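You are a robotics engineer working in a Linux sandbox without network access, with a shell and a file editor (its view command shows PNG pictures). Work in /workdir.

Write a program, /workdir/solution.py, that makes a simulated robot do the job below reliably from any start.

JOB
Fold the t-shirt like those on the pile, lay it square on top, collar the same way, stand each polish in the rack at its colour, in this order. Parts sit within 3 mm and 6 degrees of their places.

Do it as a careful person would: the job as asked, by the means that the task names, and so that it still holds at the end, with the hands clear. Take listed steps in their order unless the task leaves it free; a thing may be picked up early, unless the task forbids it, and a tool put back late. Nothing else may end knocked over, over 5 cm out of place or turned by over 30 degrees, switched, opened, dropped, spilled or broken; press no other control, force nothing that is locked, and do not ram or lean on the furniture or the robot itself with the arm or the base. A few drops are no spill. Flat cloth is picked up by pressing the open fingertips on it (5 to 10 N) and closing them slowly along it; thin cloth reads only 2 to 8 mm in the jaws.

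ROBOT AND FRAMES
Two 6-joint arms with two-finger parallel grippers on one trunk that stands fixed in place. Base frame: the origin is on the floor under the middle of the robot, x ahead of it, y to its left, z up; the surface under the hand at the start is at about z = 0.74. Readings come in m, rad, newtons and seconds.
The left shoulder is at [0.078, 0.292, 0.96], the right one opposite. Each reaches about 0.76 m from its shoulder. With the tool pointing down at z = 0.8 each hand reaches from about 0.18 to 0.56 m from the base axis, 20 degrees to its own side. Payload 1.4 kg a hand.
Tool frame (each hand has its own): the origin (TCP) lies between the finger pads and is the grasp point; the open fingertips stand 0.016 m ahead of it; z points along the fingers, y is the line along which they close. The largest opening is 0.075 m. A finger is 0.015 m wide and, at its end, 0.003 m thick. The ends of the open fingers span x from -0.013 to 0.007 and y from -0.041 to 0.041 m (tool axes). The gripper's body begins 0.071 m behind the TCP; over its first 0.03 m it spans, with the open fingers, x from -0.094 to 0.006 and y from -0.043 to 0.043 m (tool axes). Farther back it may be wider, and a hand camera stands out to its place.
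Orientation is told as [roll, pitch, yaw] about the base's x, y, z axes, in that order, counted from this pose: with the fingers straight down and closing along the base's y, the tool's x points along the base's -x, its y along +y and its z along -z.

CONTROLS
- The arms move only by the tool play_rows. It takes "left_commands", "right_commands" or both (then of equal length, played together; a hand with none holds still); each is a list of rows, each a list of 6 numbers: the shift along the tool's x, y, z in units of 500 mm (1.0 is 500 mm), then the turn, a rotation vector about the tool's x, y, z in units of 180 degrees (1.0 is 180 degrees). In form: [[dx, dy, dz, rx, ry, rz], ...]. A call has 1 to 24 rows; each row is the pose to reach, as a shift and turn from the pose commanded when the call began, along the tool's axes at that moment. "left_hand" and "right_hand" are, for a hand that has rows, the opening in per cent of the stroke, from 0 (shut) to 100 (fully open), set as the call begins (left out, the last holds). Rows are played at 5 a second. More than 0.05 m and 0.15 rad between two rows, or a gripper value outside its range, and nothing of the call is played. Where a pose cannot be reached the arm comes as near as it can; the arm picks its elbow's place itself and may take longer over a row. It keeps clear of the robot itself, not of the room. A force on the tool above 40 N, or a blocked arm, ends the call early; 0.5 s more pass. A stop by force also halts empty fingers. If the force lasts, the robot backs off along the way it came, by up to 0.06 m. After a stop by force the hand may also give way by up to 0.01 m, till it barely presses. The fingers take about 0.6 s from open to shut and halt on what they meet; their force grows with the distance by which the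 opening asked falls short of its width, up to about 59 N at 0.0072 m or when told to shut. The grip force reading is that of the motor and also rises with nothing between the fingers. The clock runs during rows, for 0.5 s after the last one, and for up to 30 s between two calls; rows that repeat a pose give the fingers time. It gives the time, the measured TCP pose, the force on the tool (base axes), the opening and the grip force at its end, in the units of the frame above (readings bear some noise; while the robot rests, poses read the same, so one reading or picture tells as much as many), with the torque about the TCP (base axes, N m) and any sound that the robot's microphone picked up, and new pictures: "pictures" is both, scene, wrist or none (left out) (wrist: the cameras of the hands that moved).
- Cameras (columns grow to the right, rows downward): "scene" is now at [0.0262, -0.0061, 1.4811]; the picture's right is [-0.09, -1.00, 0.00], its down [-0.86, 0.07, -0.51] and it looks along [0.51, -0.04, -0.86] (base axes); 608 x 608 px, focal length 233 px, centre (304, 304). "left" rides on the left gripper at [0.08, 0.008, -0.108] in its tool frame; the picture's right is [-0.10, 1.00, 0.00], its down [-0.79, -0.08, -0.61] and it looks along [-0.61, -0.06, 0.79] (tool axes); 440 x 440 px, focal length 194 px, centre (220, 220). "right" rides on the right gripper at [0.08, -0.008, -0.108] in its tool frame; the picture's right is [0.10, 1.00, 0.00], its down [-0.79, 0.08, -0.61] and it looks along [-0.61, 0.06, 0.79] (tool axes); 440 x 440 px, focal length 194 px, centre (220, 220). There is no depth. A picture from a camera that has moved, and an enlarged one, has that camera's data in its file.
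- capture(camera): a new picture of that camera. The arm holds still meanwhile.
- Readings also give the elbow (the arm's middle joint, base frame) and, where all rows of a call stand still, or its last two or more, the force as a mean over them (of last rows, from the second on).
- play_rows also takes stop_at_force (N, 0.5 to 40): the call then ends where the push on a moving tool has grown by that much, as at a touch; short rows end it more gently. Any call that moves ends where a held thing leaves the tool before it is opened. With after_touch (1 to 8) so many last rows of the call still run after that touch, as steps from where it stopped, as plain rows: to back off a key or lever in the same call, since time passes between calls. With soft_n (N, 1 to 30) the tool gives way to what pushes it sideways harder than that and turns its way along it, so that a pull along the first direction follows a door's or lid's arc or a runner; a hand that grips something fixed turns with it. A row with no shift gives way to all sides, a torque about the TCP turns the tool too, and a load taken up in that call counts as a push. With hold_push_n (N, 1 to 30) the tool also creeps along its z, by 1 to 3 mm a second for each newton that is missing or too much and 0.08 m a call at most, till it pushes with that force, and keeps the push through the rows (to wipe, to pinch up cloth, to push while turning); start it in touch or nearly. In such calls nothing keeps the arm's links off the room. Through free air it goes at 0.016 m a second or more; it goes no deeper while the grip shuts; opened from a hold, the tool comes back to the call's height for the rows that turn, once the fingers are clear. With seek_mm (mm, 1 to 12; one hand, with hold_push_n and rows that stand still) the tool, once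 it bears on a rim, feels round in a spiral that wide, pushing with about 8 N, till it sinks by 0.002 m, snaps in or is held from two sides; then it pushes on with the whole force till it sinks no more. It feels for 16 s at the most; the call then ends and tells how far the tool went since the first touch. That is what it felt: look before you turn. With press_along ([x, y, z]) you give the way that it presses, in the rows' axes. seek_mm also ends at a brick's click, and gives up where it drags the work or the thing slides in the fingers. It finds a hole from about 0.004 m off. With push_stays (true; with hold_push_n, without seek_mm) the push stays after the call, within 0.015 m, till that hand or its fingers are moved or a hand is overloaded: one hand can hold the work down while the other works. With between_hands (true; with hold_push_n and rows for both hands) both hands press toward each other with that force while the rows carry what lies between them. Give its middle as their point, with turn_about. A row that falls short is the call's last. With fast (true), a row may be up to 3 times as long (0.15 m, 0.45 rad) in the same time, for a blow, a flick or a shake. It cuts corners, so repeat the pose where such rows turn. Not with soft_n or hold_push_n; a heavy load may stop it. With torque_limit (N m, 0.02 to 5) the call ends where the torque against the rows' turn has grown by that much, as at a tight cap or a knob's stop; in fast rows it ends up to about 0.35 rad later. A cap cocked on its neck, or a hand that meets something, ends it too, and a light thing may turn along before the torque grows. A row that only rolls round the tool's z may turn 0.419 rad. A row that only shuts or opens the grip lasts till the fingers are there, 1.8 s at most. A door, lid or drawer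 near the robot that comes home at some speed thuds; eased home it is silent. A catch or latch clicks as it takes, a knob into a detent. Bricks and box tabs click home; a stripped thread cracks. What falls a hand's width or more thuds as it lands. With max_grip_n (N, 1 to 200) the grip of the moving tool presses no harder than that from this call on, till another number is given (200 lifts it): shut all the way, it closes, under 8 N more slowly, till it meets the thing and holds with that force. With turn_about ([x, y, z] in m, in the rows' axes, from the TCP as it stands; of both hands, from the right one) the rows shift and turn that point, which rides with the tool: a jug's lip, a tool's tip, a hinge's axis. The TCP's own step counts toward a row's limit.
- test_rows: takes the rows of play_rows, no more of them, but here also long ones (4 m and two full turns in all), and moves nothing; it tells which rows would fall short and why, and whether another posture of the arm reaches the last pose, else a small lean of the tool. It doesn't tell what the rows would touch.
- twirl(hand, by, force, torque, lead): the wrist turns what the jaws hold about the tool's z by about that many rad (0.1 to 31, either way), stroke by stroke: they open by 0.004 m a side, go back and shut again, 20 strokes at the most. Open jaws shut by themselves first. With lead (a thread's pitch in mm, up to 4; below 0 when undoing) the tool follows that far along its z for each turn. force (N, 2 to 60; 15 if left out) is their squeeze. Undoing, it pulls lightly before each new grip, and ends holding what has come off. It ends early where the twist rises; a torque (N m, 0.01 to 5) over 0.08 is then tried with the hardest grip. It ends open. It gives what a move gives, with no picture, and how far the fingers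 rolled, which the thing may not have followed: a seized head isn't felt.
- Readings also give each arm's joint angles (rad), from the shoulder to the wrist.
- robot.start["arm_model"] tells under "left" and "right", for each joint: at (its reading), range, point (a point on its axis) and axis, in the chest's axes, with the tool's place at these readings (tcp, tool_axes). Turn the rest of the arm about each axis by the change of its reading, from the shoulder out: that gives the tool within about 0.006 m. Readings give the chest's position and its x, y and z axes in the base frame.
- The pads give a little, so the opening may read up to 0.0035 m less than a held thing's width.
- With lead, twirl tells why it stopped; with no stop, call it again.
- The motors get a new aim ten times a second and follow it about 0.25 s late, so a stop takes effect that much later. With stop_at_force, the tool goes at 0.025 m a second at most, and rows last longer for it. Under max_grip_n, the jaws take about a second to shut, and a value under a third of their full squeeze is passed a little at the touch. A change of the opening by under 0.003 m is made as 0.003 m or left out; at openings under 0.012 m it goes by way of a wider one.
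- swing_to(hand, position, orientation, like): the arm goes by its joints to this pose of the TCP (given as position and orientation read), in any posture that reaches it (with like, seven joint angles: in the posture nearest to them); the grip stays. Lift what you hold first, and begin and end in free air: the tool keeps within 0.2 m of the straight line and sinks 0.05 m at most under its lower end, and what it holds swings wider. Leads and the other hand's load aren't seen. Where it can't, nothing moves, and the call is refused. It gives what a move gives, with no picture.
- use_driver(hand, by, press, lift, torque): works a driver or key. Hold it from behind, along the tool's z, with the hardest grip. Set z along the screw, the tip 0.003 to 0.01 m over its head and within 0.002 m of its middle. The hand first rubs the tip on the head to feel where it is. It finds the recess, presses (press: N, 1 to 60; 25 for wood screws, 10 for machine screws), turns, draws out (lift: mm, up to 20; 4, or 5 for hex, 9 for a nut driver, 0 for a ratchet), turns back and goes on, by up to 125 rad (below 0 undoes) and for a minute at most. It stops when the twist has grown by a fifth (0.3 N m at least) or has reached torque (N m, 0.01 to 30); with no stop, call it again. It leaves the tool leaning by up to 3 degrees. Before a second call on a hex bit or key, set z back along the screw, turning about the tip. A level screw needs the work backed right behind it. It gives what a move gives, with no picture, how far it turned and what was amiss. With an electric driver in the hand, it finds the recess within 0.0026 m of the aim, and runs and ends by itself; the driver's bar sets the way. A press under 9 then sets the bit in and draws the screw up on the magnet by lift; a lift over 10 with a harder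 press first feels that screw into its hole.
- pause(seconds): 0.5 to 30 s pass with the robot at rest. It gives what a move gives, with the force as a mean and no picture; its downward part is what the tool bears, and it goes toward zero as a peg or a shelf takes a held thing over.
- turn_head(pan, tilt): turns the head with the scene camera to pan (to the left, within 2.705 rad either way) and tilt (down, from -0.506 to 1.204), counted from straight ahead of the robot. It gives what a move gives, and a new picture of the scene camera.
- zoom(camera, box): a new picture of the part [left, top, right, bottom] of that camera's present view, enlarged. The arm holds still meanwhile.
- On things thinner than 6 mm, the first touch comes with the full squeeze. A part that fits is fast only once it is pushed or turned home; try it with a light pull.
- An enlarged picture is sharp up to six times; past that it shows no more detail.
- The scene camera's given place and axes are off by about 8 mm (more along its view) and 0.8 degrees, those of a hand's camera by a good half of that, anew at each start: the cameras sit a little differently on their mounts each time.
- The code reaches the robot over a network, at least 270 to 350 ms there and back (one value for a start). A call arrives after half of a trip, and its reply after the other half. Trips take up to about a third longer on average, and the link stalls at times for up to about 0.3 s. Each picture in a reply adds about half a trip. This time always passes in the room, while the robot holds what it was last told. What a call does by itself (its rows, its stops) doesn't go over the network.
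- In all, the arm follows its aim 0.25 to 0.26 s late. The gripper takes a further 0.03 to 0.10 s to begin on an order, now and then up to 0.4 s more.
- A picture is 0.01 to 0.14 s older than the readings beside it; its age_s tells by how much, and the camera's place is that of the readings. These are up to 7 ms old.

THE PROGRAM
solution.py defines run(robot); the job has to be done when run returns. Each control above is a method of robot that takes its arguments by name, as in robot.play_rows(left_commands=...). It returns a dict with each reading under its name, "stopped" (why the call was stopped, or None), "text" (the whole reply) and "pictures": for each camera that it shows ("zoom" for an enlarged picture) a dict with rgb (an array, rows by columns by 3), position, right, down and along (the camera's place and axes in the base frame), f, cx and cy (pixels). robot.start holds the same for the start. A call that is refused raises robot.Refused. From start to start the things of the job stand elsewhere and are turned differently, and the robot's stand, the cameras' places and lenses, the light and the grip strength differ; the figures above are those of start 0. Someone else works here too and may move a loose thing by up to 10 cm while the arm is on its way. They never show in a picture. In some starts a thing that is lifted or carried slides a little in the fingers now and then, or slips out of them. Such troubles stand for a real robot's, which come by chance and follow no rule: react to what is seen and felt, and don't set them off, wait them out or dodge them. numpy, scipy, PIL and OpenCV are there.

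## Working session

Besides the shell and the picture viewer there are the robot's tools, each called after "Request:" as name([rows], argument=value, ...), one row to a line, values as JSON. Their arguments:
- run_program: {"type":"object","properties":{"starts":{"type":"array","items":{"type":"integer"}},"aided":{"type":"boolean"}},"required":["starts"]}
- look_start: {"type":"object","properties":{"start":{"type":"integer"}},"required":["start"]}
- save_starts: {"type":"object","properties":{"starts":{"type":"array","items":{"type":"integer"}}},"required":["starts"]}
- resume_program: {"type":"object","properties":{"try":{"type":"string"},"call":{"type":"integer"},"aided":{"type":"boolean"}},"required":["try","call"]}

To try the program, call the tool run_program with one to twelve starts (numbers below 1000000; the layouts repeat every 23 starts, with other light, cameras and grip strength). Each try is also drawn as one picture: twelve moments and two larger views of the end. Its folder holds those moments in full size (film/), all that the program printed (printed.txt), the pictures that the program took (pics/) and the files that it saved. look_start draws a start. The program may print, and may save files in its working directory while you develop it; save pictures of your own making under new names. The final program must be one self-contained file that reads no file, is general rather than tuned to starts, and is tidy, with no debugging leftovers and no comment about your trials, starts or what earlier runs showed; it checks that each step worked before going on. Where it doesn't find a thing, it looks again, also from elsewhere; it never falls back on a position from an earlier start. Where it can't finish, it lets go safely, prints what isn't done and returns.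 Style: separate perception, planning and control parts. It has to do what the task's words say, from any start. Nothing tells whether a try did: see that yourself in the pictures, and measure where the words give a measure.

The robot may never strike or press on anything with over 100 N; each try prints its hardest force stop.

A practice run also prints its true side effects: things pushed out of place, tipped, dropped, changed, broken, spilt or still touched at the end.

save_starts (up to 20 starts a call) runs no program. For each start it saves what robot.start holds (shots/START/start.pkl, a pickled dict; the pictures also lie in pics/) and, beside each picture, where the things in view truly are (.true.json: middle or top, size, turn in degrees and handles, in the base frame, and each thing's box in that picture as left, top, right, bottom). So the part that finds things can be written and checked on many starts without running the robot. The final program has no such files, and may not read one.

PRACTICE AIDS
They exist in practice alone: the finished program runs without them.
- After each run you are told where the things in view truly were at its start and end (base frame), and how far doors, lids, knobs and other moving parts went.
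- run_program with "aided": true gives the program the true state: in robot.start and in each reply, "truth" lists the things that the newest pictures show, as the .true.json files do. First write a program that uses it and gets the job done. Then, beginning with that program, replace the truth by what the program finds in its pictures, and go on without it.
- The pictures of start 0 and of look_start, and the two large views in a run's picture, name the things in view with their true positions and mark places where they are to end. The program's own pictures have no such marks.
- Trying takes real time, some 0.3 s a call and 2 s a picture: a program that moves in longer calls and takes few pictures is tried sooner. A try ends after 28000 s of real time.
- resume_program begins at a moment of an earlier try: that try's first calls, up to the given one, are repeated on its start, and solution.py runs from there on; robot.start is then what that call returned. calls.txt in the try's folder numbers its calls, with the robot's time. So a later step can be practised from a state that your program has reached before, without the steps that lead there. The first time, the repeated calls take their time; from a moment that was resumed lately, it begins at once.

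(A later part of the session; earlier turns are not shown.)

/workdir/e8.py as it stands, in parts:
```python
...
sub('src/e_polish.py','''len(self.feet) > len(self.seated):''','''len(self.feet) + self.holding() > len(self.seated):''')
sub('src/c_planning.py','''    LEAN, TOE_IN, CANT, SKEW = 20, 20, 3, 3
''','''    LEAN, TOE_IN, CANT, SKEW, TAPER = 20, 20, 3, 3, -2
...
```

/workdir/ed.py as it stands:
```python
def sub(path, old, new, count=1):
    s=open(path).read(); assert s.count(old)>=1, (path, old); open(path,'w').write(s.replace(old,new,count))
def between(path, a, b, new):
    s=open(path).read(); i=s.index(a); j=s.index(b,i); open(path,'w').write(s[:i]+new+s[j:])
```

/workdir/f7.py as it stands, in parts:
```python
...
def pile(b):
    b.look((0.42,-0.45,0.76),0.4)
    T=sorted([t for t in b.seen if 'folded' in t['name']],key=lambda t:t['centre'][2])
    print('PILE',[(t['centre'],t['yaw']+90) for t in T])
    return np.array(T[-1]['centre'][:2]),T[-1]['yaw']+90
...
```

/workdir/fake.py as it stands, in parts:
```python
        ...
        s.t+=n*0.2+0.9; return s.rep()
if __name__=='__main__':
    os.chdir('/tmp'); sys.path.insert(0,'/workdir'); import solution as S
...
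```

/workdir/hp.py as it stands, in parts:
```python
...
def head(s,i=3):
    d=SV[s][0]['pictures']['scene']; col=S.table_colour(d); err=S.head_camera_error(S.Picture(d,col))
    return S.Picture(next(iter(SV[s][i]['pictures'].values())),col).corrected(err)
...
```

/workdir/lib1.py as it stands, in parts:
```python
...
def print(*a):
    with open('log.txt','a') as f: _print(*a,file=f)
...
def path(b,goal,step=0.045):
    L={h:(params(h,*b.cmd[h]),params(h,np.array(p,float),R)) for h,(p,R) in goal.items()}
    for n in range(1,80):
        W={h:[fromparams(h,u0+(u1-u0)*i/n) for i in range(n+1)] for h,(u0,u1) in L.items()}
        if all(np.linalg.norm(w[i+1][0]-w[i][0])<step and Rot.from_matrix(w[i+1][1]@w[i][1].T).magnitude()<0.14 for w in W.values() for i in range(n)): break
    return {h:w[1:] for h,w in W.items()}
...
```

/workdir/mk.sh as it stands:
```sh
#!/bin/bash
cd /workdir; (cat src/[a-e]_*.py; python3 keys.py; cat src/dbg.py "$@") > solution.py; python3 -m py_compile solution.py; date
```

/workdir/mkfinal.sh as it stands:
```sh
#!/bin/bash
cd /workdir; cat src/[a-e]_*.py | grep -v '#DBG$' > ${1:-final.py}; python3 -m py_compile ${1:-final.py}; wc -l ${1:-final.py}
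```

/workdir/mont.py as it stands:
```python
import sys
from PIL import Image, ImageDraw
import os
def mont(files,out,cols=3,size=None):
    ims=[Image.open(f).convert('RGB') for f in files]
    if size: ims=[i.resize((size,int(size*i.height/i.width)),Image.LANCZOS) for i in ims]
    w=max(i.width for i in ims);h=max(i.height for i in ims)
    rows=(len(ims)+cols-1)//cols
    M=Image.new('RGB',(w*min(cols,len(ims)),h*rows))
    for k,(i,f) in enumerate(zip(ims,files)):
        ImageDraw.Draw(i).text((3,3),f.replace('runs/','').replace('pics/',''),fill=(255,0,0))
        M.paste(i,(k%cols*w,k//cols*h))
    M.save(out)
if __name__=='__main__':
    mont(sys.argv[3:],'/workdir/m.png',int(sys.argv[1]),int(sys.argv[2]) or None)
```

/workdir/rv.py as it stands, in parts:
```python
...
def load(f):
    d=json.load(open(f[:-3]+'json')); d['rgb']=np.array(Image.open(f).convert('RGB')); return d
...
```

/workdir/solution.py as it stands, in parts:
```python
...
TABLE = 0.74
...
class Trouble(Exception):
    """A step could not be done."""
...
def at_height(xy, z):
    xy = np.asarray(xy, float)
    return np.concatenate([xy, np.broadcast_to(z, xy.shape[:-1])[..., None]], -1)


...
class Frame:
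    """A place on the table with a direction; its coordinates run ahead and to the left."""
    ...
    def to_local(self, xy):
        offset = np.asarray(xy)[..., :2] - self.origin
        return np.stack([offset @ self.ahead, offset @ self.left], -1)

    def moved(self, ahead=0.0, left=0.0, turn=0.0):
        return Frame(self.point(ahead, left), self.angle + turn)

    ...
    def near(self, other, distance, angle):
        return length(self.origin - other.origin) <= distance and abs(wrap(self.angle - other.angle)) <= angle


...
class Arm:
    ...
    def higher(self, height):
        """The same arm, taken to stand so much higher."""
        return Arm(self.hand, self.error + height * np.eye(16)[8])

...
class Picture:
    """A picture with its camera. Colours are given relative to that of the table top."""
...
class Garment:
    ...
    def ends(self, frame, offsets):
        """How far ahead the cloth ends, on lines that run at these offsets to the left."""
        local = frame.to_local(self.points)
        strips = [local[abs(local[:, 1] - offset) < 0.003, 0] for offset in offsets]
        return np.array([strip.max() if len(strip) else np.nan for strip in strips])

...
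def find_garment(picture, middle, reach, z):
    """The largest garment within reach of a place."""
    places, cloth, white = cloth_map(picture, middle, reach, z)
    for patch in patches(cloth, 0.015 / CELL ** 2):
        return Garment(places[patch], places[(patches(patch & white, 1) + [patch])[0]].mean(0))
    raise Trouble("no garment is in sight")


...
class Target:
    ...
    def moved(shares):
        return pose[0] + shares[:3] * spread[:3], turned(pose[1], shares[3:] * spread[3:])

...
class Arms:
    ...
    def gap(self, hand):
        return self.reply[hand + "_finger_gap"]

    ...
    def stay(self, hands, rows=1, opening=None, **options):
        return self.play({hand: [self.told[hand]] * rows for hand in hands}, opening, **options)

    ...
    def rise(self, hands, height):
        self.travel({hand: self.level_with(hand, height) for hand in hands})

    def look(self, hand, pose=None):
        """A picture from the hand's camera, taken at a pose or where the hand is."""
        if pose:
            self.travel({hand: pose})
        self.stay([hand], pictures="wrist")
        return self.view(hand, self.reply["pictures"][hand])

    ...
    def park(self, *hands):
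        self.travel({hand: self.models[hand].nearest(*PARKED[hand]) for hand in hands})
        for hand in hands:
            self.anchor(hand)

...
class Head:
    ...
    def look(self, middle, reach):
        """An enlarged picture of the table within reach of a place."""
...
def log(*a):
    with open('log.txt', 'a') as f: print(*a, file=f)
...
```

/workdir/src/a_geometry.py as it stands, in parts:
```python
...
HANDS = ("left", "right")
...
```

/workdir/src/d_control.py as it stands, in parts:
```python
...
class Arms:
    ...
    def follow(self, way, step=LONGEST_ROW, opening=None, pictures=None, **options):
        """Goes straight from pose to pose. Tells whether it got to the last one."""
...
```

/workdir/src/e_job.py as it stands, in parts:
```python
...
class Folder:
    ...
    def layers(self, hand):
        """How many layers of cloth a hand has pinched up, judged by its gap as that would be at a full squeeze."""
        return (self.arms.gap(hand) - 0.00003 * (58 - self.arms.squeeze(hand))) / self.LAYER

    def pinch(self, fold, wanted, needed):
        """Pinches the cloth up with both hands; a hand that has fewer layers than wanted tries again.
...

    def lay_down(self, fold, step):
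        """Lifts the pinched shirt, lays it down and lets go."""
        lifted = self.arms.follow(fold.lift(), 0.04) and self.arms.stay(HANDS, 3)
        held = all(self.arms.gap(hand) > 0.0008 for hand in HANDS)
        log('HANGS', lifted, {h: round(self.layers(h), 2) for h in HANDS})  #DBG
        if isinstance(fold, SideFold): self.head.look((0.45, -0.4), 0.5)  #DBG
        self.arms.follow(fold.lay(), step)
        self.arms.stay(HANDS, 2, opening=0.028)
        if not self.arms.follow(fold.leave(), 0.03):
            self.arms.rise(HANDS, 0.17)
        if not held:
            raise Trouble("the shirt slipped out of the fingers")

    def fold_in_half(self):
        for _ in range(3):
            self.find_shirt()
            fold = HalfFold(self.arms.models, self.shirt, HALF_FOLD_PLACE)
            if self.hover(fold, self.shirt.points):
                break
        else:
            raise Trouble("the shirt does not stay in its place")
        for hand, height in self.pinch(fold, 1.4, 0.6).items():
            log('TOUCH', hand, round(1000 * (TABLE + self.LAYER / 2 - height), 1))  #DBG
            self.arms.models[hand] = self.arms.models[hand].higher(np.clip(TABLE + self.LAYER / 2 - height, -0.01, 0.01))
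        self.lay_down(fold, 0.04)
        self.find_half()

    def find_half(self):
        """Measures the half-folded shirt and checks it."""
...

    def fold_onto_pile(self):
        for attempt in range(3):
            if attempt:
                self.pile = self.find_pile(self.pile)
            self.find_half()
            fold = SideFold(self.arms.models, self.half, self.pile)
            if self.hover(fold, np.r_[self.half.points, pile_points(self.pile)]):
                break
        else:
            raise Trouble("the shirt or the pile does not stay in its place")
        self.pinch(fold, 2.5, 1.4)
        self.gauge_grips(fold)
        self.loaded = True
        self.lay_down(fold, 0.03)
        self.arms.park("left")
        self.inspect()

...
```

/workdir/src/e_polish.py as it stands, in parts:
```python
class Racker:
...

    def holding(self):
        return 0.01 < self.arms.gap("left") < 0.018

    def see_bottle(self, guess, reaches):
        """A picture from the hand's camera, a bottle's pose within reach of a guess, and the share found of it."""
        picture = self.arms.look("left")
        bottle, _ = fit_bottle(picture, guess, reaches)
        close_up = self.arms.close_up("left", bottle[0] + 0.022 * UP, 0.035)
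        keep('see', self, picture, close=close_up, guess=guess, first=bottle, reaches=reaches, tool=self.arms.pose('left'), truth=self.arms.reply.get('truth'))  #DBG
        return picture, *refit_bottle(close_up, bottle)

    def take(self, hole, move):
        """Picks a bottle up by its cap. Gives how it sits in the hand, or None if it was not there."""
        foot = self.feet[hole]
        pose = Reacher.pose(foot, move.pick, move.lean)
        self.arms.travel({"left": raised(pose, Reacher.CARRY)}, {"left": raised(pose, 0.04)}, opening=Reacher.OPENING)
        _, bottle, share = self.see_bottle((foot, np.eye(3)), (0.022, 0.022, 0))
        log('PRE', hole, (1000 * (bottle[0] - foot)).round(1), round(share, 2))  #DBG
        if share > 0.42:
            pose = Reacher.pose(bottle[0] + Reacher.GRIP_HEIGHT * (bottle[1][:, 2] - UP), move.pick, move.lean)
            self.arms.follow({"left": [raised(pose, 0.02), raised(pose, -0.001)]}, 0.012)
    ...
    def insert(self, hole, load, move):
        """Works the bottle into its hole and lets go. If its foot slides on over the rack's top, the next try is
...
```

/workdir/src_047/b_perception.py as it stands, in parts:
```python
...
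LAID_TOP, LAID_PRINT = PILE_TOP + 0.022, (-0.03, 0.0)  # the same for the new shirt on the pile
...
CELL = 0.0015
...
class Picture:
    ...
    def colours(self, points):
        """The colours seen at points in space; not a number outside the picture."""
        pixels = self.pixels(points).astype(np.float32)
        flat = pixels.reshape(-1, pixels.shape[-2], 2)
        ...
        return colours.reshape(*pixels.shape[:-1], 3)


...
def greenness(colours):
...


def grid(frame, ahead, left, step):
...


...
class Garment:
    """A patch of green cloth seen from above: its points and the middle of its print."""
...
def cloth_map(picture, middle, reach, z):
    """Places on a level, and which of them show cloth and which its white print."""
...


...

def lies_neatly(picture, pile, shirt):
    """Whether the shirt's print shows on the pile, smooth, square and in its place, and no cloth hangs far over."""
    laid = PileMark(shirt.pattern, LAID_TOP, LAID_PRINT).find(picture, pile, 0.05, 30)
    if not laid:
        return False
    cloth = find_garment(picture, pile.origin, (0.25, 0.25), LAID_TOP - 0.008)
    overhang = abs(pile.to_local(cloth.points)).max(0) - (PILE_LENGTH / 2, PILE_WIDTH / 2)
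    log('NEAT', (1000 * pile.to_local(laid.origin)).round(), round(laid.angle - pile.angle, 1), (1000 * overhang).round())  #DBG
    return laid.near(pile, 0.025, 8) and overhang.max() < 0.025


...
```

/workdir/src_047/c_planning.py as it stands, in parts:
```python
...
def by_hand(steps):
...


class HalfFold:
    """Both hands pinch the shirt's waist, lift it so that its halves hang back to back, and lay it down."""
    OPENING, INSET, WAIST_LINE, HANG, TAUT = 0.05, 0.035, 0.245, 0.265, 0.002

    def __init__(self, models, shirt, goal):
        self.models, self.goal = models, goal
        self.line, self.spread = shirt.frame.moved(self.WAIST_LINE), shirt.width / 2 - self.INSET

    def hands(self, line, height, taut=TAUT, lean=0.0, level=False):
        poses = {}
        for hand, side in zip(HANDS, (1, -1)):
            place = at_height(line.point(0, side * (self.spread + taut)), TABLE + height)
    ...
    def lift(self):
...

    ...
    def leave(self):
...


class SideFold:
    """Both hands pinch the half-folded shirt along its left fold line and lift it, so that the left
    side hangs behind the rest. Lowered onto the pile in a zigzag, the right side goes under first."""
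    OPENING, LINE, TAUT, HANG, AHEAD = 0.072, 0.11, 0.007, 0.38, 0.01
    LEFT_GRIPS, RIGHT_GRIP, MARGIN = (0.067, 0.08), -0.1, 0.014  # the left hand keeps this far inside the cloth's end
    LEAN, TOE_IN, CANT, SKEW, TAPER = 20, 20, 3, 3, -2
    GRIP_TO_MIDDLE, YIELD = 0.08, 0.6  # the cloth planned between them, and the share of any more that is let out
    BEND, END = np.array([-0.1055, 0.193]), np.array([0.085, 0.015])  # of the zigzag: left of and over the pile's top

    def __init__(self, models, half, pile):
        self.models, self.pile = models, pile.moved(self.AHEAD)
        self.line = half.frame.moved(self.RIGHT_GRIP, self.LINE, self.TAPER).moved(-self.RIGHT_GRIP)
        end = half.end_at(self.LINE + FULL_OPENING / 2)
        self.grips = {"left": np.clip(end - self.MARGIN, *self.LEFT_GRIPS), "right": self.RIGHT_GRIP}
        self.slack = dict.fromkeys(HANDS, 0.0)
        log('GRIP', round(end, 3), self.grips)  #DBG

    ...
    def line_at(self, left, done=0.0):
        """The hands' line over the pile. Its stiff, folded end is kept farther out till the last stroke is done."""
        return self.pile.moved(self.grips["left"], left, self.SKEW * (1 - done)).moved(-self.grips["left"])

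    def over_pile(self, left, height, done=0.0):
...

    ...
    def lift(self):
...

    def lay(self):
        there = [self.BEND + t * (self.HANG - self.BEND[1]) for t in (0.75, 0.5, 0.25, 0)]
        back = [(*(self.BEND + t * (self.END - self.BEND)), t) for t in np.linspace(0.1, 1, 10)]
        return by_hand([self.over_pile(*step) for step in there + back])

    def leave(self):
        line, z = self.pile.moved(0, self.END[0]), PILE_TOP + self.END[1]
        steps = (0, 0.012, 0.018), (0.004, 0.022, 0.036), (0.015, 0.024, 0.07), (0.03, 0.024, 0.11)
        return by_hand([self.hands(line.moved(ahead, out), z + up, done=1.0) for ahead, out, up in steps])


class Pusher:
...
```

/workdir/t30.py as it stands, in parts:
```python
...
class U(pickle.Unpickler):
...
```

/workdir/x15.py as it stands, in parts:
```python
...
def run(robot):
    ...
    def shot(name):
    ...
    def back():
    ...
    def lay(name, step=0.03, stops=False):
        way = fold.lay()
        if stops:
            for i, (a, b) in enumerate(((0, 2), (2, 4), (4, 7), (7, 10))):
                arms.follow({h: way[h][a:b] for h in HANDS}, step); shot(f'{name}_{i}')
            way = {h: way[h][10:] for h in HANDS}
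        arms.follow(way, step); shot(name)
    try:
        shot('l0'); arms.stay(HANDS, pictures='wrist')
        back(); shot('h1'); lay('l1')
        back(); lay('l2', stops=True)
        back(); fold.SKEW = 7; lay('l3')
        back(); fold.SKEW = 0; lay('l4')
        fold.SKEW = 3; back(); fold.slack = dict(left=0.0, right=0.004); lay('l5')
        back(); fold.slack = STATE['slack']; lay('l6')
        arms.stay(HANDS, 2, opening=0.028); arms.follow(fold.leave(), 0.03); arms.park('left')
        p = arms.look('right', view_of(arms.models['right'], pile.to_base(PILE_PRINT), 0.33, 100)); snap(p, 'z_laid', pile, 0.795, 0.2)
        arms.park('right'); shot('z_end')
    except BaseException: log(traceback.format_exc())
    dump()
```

View /workdir/m.png

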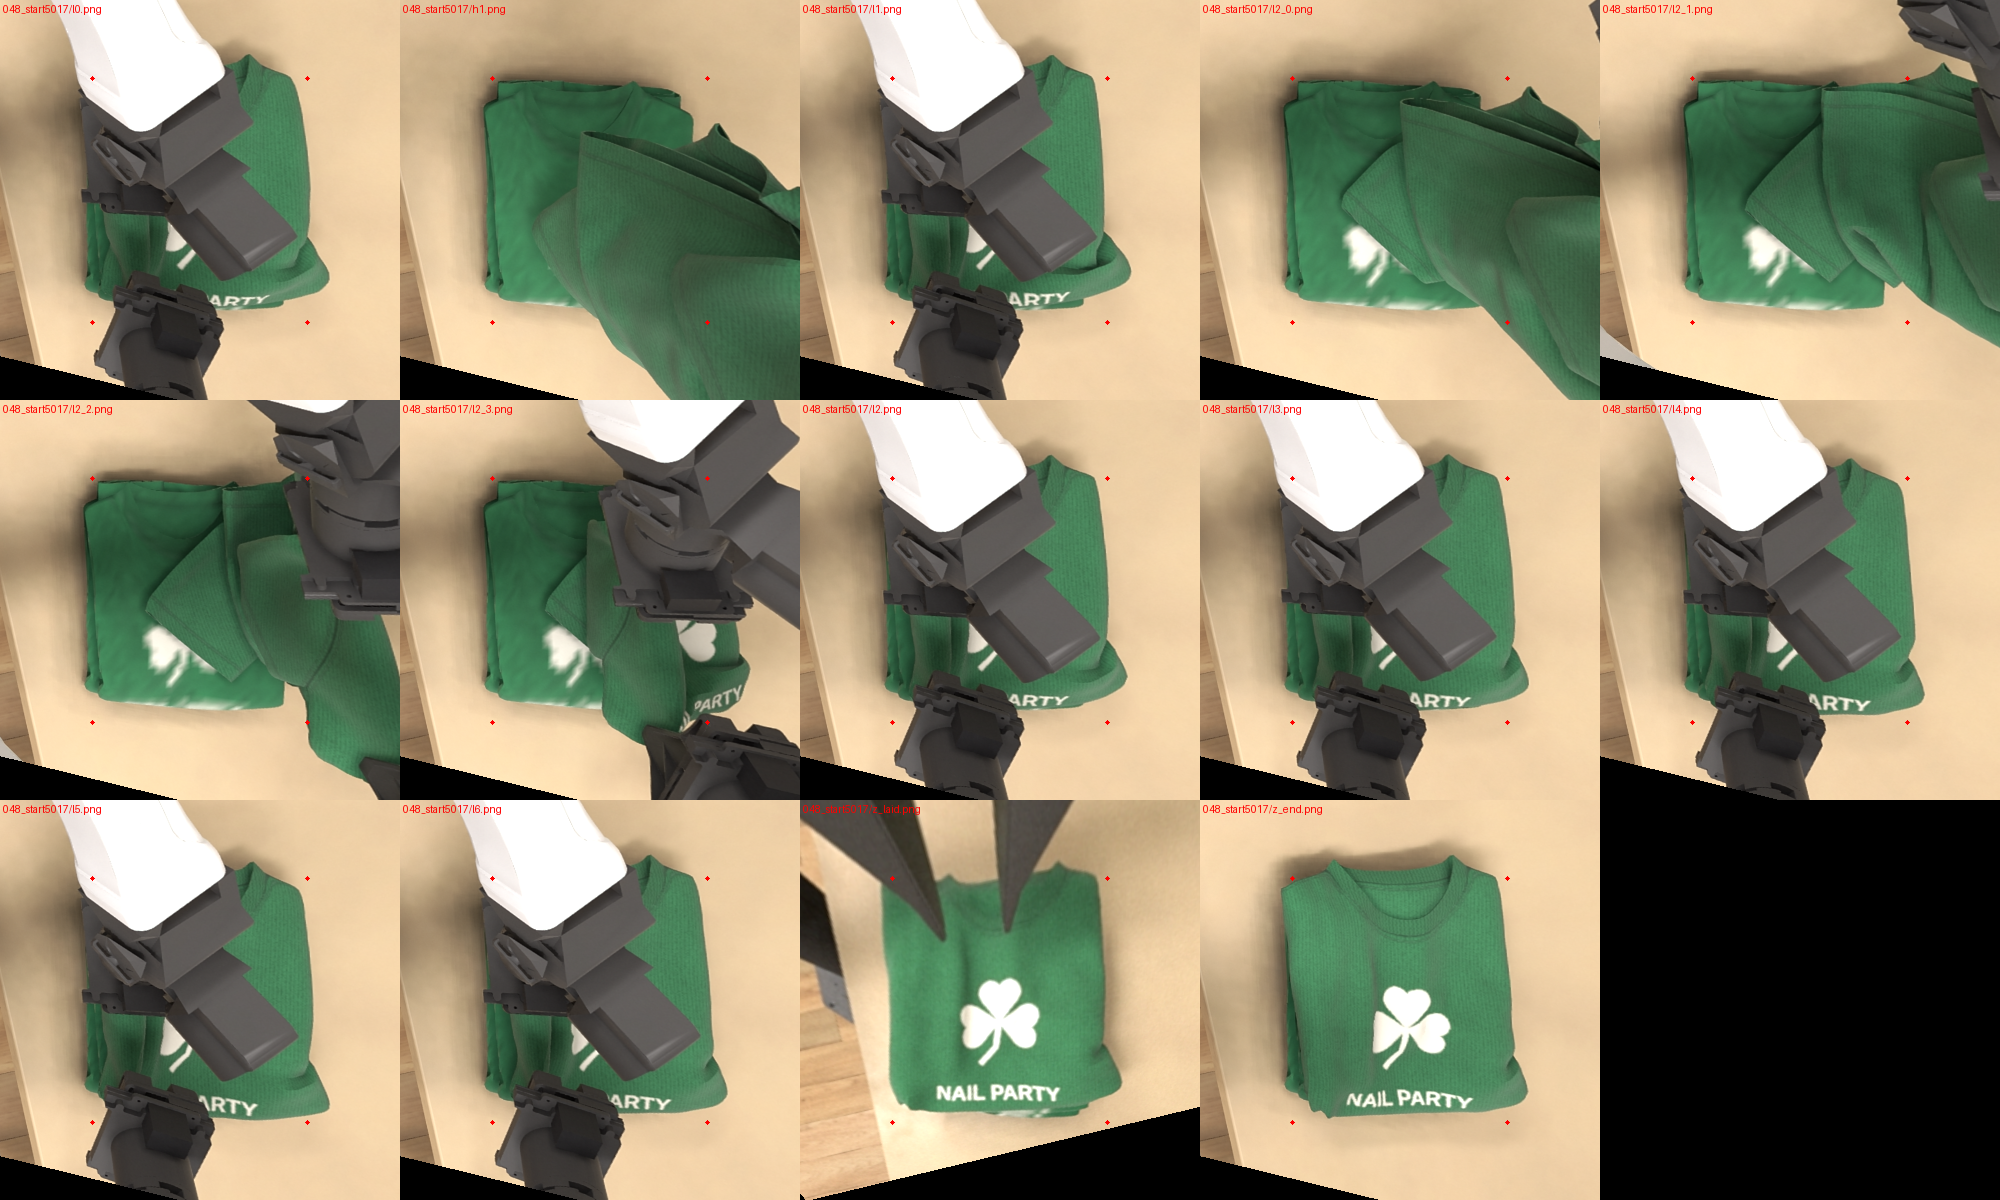

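```bash
cd /workdir && cat > t81.py <<'E'
import glob,numpy as np,sys,importlib
from t30 import U
import solution as S
np.set_printoptions(suppress=True,linewidth=250,precision=0)
A=np.arange(-0.11,0.101,0.015)
def profile(p,pile,z):
    g=S.find_garment(p,pile.origin,(0.2,0.2),z)
    return g.ends(pile.moved(turn=-90),A)
print(1000*A)
for f in sorted(sum([glob.glob('runs/'+a+'/record.pkl') for a in sys.argv[1:]],[])):
    r=U(open(f,'rb')).load()
    for s in r['shots']:
        if s['tag']=='laid' or (s['tag'][0]=='l' and len(s['tag'])==2) or s['tag']=='z_end':
            p=S.Picture(s['picture'],150.); pile=S.Frame(s['pile'],s['pile'][2])
            e=profile(p,pile,0.797)
            print(f[5:-11],s['tag'],1000*e,'lean',round(1000*(np.nanmax(e[:4])-np.nanmedian(e[7:]))), 'bulge', round(1000*(np.nanmax(e[:4])-np.nanmedian(e[4:8]))))
E
python3 t81.py '048*' '044*' '043*'
```

```text
[-110.  -95.  -80.  -65.  -50.  -35.  -20.   -5.   10.   25.   40.   55.   70.   85.  100.]
043_start4014 laid [ 84.  88.  86.  92.  97. 102. 103. 101.  99.  98.  96.  96.  95.  92.  93.] lean -4 bulge -9
043_start4015 laid [ 86.  95. 100. 106. 106. 105. 103.  96. 100. 106. 107. 106. 105. 105. 103.] lean 1 bulge 2
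043_start4016 laid [ 80.  83.  89.  92.  94.  95.  98.  99.  99. 100. 101. 103. 104. 107. 108.] lean -10 bulge -4
043_start4017 laid [ 85. 100. 101. 101. 100. 101. 103. 103. 103. 104. 105. 106. 104. 102. 101.] lean -2 bulge 0
043_start4018 laid [ 79.  88.  93.  97.  99.  99.  98.  99.  98.  98. 100.  98.  96.  95.  94.] lean -1 bulge -2
043_start4019 laid [ 96. 101. 104. 107. 107. 106. 107. 109. 104. 100. 100.  97.  95.  90.  85.] lean 9 bulge 0
043_start4020 laid [ 85.  92.  96.  98.  98. 100. 100. 101. 102. 102. 103. 103. 104. 103. 102.] lean -4 bulge -2
043_start4021 laid [ 85.  87.  92. 101. 101.  95.  98. 101. 101.  99.  97.  99. 100.  98.  95.] lean 2 bulge 1
043_start4022 laid [ 96. 101. 103. 104. 104. 105. 105. 106. 107. 108. 108. 107. 106. 105. 104.] lean -3 bulge -1
043_start4023 laid [ 82.  89.  85.  90.  94.  98. 101. 103. 103. 104. 105. 105. 104. 104. 103.] lean -14 bulge -9
043_start4024 laid [ 80.  94. 101. 106. 106. 100. 102. 104. 104. 106. 106. 104. 103. 101.  99.] lean 2 bulge 2
043_start4030 laid [ 76.  91.  95.  98.  97.  97.  96.  98. 100. 102. 103. 103. 105. 107. 110.] lean -5 bulge 1
044_start3021 laid [ 96.  98.  99. 102. 102. 103. 105. 106. 106. 106. 105. 104. 104. 102. 100.] lean -3 bulge -2
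044_start3041 laid [ 96.  98. 101. 103. 104. 106. 106. 106. 107. 106. 106. 104. 104. 102. 101.] lean -2 bulge -3
044_start4016 laid [ 82.  86. 104. 104. 102. 101.  97.  98.  98.  98.  97.  97.  95.  94.  94.] lean 7 bulge 4
044_start4021 laid [109. 110. 107. 102.  99.  97.  96. 100. 101. 101. 104. 105. 104. 101.  89.] lean 8 bulge 12
044_start5000 laid [ 85.  90.  92.  95.  96.  98.  97.  99. 100. 100.  99.  98.  97.  96.  97.] lean -3 bulge -2
044_start5001 laid [79. 88. 94. 96. 98. 98. 98. 97. 96. 97. 97. 95. 94. 90. 89.] lean 0 bulge -2
044_start5002 laid [ 85.  88. 107. 110. 109. 106. 100. 104. 107. 109. 108. 105. 104. 104. 103.] lean 6 bulge 5
044_start5003 laid [ 85.  85.  94.  98.  99.  99. 100. 101. 102. 102. 103. 103. 104. 105. 105.] lean -5 bulge -1
044_start5004 laid [ 86.  88.  96. 104.  99. 102. 101.  99.  98.  99.  99. 100. 101. 101. 100.] lean 5 bulge 4
044_start5005 laid [ 89.  92.  95.  98. 100. 100. 102. 104. 104. 105. 102.  99.  98.  95.  94.] lean -3 bulge -3
044_start5006 laid [ 87.  90.  93.  96.  99. 101. 102. 103. 103. 105. 104. 104. 100.  98.  95.] lean -7 bulge -5
044_start5007 laid [ 85.  89.  86.  92.  95.  96.  98.  98. 100. 103. 103. 104. 103. 102. 101.] lean -10 bulge -5Traceback (most recent call last):
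  File "/workdir/t81.py", line 15, in <module>
    e=profile(p,pile,0.797)
  File "/workdir/t81.py", line 7, in profile
    g=S.find_garment(p,pile.origin,(0.2,0.2),z)
  File "/workdir/solution.py", line 402, in find_garment
    raise Trouble("no garment is in sight")
solution.Trouble: no garment is in sight
```

```bash
cd /workdir && python3 - <<'E'
from ed import *
sub('t81.py',"    g=S.find_garment(p,pile.origin,(0.2,0.2),z)\n","    places,cloth,_=S.cloth_map(p,pile.origin,(0.2,0.2),z); g=S.Garment(places[cloth],None)\n")
E
python3 t81.py '048*'; python3 - <<'E'
from ed import *
s=open('/workdir/x15.py').read()
a=s.index("        shot('l0')"); b=s.index("    except BaseException")
s=s[:a]+'''        for name, skew in (('l1', -5), ('l2', 3), ('l3', -11)):
            back(); fold.SKEW = skew; arms.follow({h: [fold.lift()[h][-1]] for h in HANDS}); lay(name)
'''+s[b:]
open('/workdir/x16.py','w').write(s)
E
./mk.sh x16.py
```

```text
[-110.  -95.  -80.  -65.  -50.  -35.  -20.   -5.   10.   25.   40.   55.   70.   85.  100.]
048_start5017 l0 [ nan 106. 124. 115. 113. 104. 105. 105. 105. 105. 104. 103. 101.  98.  96.] lean 21 bulge 19
048_start5017 l1 [ nan  74. 124. 125. 114. 105. 100. 100. 100. 100.  99.  98.  97.  95.  93.] lean 27 bulge 23
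048_start5017 l2 [ nan  76. 120. 115. 113. 102. 104. 105. 104. 104. 103. 101. 100.  98.  96.] lean 18 bulge 16
048_start5017 l3 [ nan  88. 114. 119. 113. 110. 110. 110. 110. 109. 108. 106. 104. 101.  99.] lean 12 bulge 9
048_start5017 l4 [ 94. 119. 109. 111. 108. 112. 110. 110. 108. 107. 105. 105. 103. 102. 100.] lean 14 bulge 9
048_start5017 l5 [122. 123. 116. 111. 106. 108. 109. 109. 108. 108. 106. 105. 103. 101.  99.] lean 17 bulge 14
048_start5017 l6 [ 86. 122. 115. 116. 109. 109. 107. 107. 107. 105. 103. 101. 100.  98.  96.] lean 19 bulge 14
048_start5017 z_end [ 86. 122. 114. 116. 110. 109. 107. 108. 108. 106. 104. 101. 101.  99.  97.] lean 19 bulge 13
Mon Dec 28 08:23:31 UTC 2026
```

Request:
resume_program(try="045_start5017", call=131, aided=true)

```text
start 5017: the program ran to its end; ended at 363 s after 16 calls; force stops 0; side effects: tee pile was pushed out of place; party tee is still touched; picture: runs/049_start5017/film.png
truly, at the start (base frame, m): green t-shirt middle [0.524, -0.19, 0.742], its own corners (two of the hem, then the upper outer ends) [[0.264, -0.008, 0.742], [0.264, -0.372, 0.743], [0.651, -0.465, 0.743], [0.651, 0.084, 0.743]], the middle of its top edge [0.748, -0.19, 0.742], 100% lying open; party rack middle [0.646, 0.189, 0.75], turned -76.0 degrees; party polish middle [0.464, 0.069, 0.766], turned 118.0 degrees; party polish middle [0.522, 0.242, 0.766], turned 92.0 degrees; party polish middle [0.411, 0.251, 0.766], turned 106.0 degrees; party polish middle [0.507, 0.193, 0.766], turned -79.0 degrees; party polish middle [0.322, 0.104, 0.766], turned -50.0 degrees
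truly, at the end (base frame, m): green t-shirt middle [0.398, -0.34, 0.795], its own corners (two of the hem, then the upper outer ends) [[0.374, -0.244, 0.788], [0.447, -0.241, 0.783], [0.342, -0.322, 0.782], [0.432, -0.29, 0.79]], the middle of its top edge [0.433, -0.219, 0.786], 26% lying open; party rack middle [0.646, 0.189, 0.75], turned -76.0 degrees; party polish middle [0.444, 0.35, 0.766], turned 154.0 degrees; party polish middle [0.522, 0.242, 0.766], turned 92.0 degrees; party polish middle [0.411, 0.251, 0.766], turned 106.0 degrees; party polish middle [0.507, 0.193, 0.766], turned -79.0 degrees; party polish middle [0.305, 0.249, 0.766], turned -35.0 degrees; folded green t-shirt middle [0.406, -0.347, 0.771], turned -13.0 degrees; folded green t-shirt middle [0.413, -0.352, 0.75], turned -17.0 degrees
```

```bash
cd /workdir; grep -v " [lr][0-9]* p \[" runs/049_start5017/log.txt | grep -v "truth" | cut -c1-250; python3 t81.py '049*'; R=runs/049_start5017; python3 mont.py 4 450 runs/048_start5017/l0.png $R/{l1,l2,l3}.png
```

```text
GRIP 0.1 {'left': np.float64(0.08), 'right': -0.1}
OFF left [ 0.4 -5.9  8.4]
OFF right [4.2 1.9 1.2]
l1 {'c': [5, 10, 14], 'corners': [[-106, 86, 30], [-80, -102, 11], [119, -90, 10], [120, 104, 34]], 'neck': [130, 3, 4], 'top': 49, 'open': 0.26}
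l2 {'c': [7, 6, 14], 'corners': [[-107, 83, 27], [-73, -119, 15], [119, 103, 37], [127, -91, 10]], 'neck': [133, 4, 4], 'top': 49, 'open': 0.26}
l3 {'c': [5, 9, 13], 'corners': [[-106, 85, 30], [-87, -102, 11], [119, 103, 36], [122, -93, 6]], 'neck': [131, 2, 4], 'top': 49, 'open': 0.26}
[-110.  -95.  -80.  -65.  -50.  -35.  -20.   -5.   10.   25.   40.   55.   70.   85.  100.]
049_start5017 l1 [ nan  85.  97. 101.  97. -32.  98.  98.  98.  99.  97.  95.  95.  93.  93.] lean 4 bulge 3
049_start5017 l2 [ nan 111. 105. 115. 111. 104. 105. 106. 105. 104. 102. 100.  98.  96.  95.] lean 14 bulge 9
049_start5017 l3 [ 86.  92. 105.  95.  99. -32.  98.  98.  98.  98.  97.  96.  95.  95.  94.] lean 8 bulge 7
```

View /workdir/m.png

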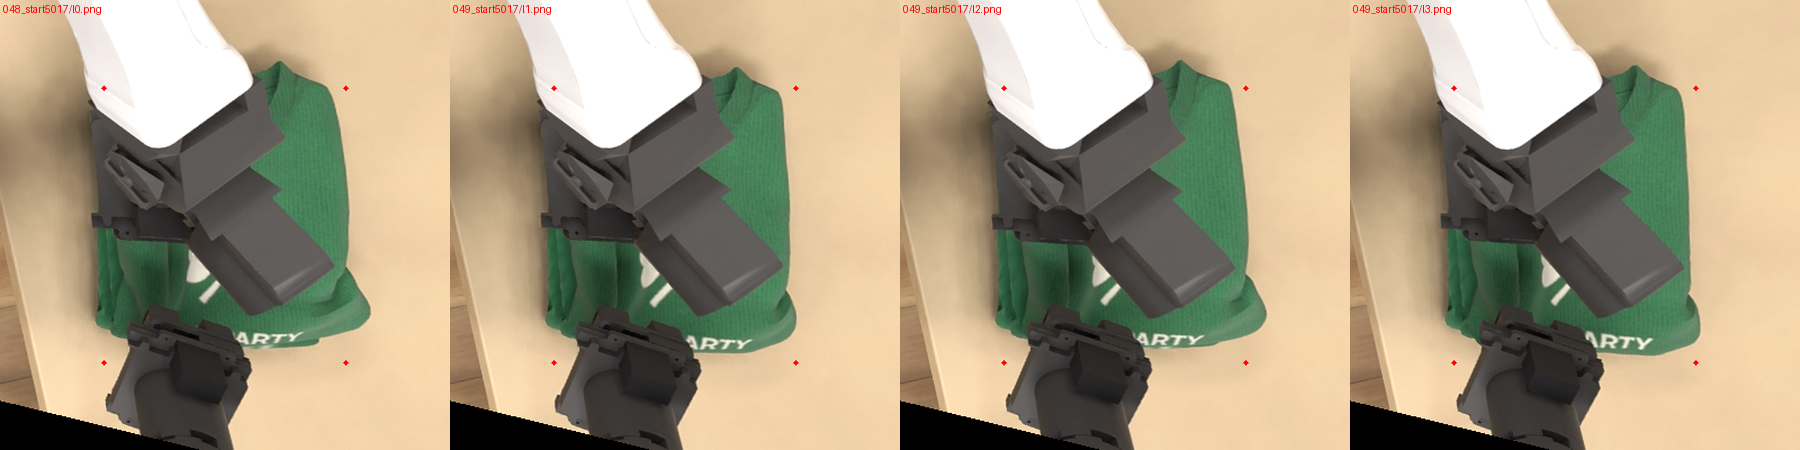

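```bash
cd /workdir && cp src_047/e_polish.py src/e_polish.py && python3 - <<'E'
from ed import *
b='src/b_perception.py'
sub(b,'''def lies_neatly(''','''def flare(picture, pile):
    """How much farther out the right edge of the shirt on the pile lies at its folded end than along the rest."""
    places = grid(pile, 0.11, 0.16, CELL)
    cloth = ndimage.binary_opening(greenness(picture.colours(at_height(places, LAID_TOP - 0.008))) > 0.14, iterations=2)
    ahead, left = np.moveaxis(pile.to_local(places), -1, 0)
    edge = np.where(cloth, -left, 0).max(1)
    end, rest = (edge[(edge > 0.07) & part] for part in (ahead[:, 0] < -0.05, abs(ahead[:, 0] - 0.04) < 0.045))
    return end.max() - np.median(rest) if len(end) and len(rest) else 0.0


def lies_neatly(''')
sub(b,"    return laid.near(pile, 0.025, 8) and overhang.max() < 0.025","    return laid.near(pile, 0.025, 8) and overhang.max() < 0.025 and flare(picture, pile) < 0.017")
sub(b,"(1000 * overhang).round())  #DBG","(1000 * overhang).round(), round(1000 * flare(picture, pile)))  #DBG")
c='src/c_planning.py'
sub(c,"    LEAN, TOE_IN, CANT, SKEW, TAPER = 20, 20, 3, 3, -2\n","    LEAN, TOE_IN, CANT, TAPER = 20, 20, 3, -2\n    SKEW, FLARE_PER_DEGREE = 3, 0.0022\n")
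sub(c,"        self.slack = dict.fromkeys(HANDS, 0.0)\n","        self.slack, self.skew = dict.fromkeys(HANDS, 0.0), self.SKEW\n")
sub(c,"left, self.SKEW * (1 - done))","left, self.skew * (1 - done))")
sub(c,'''        return by_hand([self.over_pile(*step) for step in there + back])
''','''        return by_hand([self.over_pile(*step) for step in there + back])

    def take_back(self, flared):
        """The way up again from the end of the zigzag. The next one is skewed against what this one has flared."""
        down, hanging = self.lay(), self.lift()
        self.skew = np.clip(self.skew - flared / self.FLARE_PER_DEGREE, self.SKEW - 9, self.SKEW + 7)
        return {hand: down[hand][-2::-1] + [hanging[hand][-1], poses[-1]] for hand, poses in self.lift().items()}
''')
j='src/e_job.py'
between(j,"    def lay_down(self, fold, step):","    def fold_in_half(self):",'''    def holding(self):
        return all(self.arms.gap(hand) > 0.0008 for hand in HANDS)

    def lay_down(self, fold, way_up):
        """Takes the pinched shirt up along a way and lays it down. If it has slipped, the hands let go there."""
        self.arms.follow(way_up, 0.04)
        self.arms.stay(HANDS, 3)
        held = self.holding()
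        log('HANGS', {h: round(self.layers(h), 2) for h in HANDS})  #DBG
        self.arms.follow(fold.lay(), fold.STEP)
        if not held:
            self.let_go(fold)
            raise Trouble("the shirt slipped out of the fingers")

    def let_go(self, fold):
        self.arms.stay(HANDS, 2, opening=0.028)
        if not self.arms.follow(fold.leave(), 0.03):
            self.arms.rise(HANDS, 0.17)

''')
between(j,"        for hand, height in self.pinch(fold, 1.4, 0.6).items():","        self.find_half()\n\n    def find_half",'''        for hand, height in self.pinch(fold, 1.4, 0.6).items():
            too_low = np.clip(TABLE + self.LAYER / 2 - height, -0.01, 0.01)
            log('TOUCH', hand, round(1000 * too_low, 1))  #DBG
            self.arms.models[hand] = self.arms.models[hand].higher(too_low)
        self.lay_down(fold, fold.lift())
        self.let_go(fold)
''')
sub(j,'''        self.lay_down(fold, 0.03)
        self.arms.park("left")
''','''        self.lay_down(fold, fold.lift())
        self.square_up(fold)
        self.let_go(fold)
        self.arms.park("left")
''')
sub(j,'''    def fold_onto_pile(self):''','''    def square_up(self, fold):
        """Before the hands let go of the shirt, they lay it anew if its far edge does not run straight."""
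        for _ in range(2):
            flared = flare(self.head.look(self.pile.origin, 0.22), self.pile)
            log('FLARE', round(1000 * flared), fold.skew)  #DBG
            if abs(flared) < 0.013 or not self.holding():
                return
            self.lay_down(fold, fold.take_back(flared))

    def fold_onto_pile(self):''')
sub(c,"    OPENING, INSET, WAIST_LINE, HANG, TAUT = 0.05, 0.035, 0.245, 0.265, 0.002\n","    OPENING, INSET, WAIST_LINE, HANG, TAUT, STEP = 0.05, 0.035, 0.245, 0.265, 0.002, 0.04\n")
sub(c,"    OPENING, LINE, TAUT, HANG, AHEAD = 0.072, 0.11, 0.007, 0.38, 0.01\n","    OPENING, LINE, TAUT, HANG, AHEAD, STEP = 0.072, 0.11, 0.007, 0.38, 0.01, 0.03\n")
E
./mk.sh x12.py; cat > t82.py <<'E'
import glob,numpy as np,sys
from t30 import U
import solution as S
for f in sorted(sum([glob.glob('runs/'+a+'/record.pkl') for a in sys.argv[1:]],[])):
    r=U(open(f,'rb')).load(); o=[]
    for s in r['shots']:
        if s['tag']=='laid' or (s['tag'][0]=='l' and len(s['tag'])==2) or s['tag']=='z_end':
            p=S.Picture(s['picture'],150.); pile=S.Frame(s['pile'],s['pile'][2])
            o.append((s['tag'],round(1000*S.flare(p,pile))))
    print(f[5:-11],o)
E
python3 t82.py '049*' '048*' '044*' '043*'
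python3 - <<'E'
import sys; sys.path.insert(0,'/workdir')
import solution as S, traceback
S.log=lambda *a:None
seq=iter([0.02,-0.04,0.0]*5); S.flare=lambda *a: next(seq)
src=open('/workdir/fake.py').read().replace("import solution as S","S=sys.modules['solution']")
sys.argv=['fake','2']; exec(compile(src,'fake','exec'),{'__name__':'__main__'})
E
rm -f log.txt
```

```text
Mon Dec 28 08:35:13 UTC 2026
043_start4014 [('laid', -1)]
043_start4015 [('laid', 0)]
043_start4016 [('laid', -9)]
043_start4017 [('laid', -4)]
043_start4018 [('laid', 0)]
043_start4019 [('laid', 8)]
043_start4020 [('laid', -4)]
043_start4021 [('laid', 2)]
043_start4022 [('laid', -4)]
043_start4023 [('laid', -10)]
043_start4024 [('laid', 1)]
043_start4030 [('laid', -5)]
044_start3021 [('laid', -3)]
044_start3041 [('laid', -3)]
044_start4016 [('laid', 6)]
044_start4021 [('laid', 6)]
044_start5000 [('laid', -3)]
044_start5001 [('laid', 0)]
044_start5002 [('laid', 3)]
044_start5003 [('laid', -4)]
044_start5004 [('laid', 5)]
044_start5005 [('laid', -4)]
044_start5006 [('laid', -4)]
044_start5007 [('laid', -9)]
048_start5017 [('l0', 21), ('l1', 29), ('l2', 20), ('l3', 18), ('l4', 15), ('l5', 20), ('l6', 21), ('z_end', 21)]
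049_start5017 [('l1', 8), ('l2', 21), ('l3', 11)]
start 2
Done: getting ready.
Done: making room for the shirt.
Done: folding the shirt onto the pile.
Done: leaving the pile in its place.
Done: standing the polishes in the rack.
  time 316
```

```bash
cd /workdir && ./mkfinal.sh solution.py && cp solution.py sol050.py && cp -r src src_050 && awk 'length>120{print FILENAME": "FNR}' solution.py; grep -n "log(\|keep(\|snap(\|DBG\|RECORD\|SHOTS\|open(" solution.py; python3 -m pyflakes solution.py 2>/dev/null; python3 - <<'E'
import sys; sys.path.insert(0,'/workdir')
import solution as S
seq=iter([0.02,-0.04,0.0]*5); S.flare=lambda *a: next(seq)
src=open('/workdir/fake.py').read().replace("import solution as S","S=sys.modules['solution']")
sys.argv=['fake','2']; exec(compile(src,'fake','exec'),{'__name__':'__main__'})
E
```

```text
1964 solution.py
start 2
Done: getting ready.
Done: making room for the shirt.
Done: folding the shirt onto the pile.
Done: leaving the pile in its place.
Done: standing the polishes in the rack.
  time 316
```

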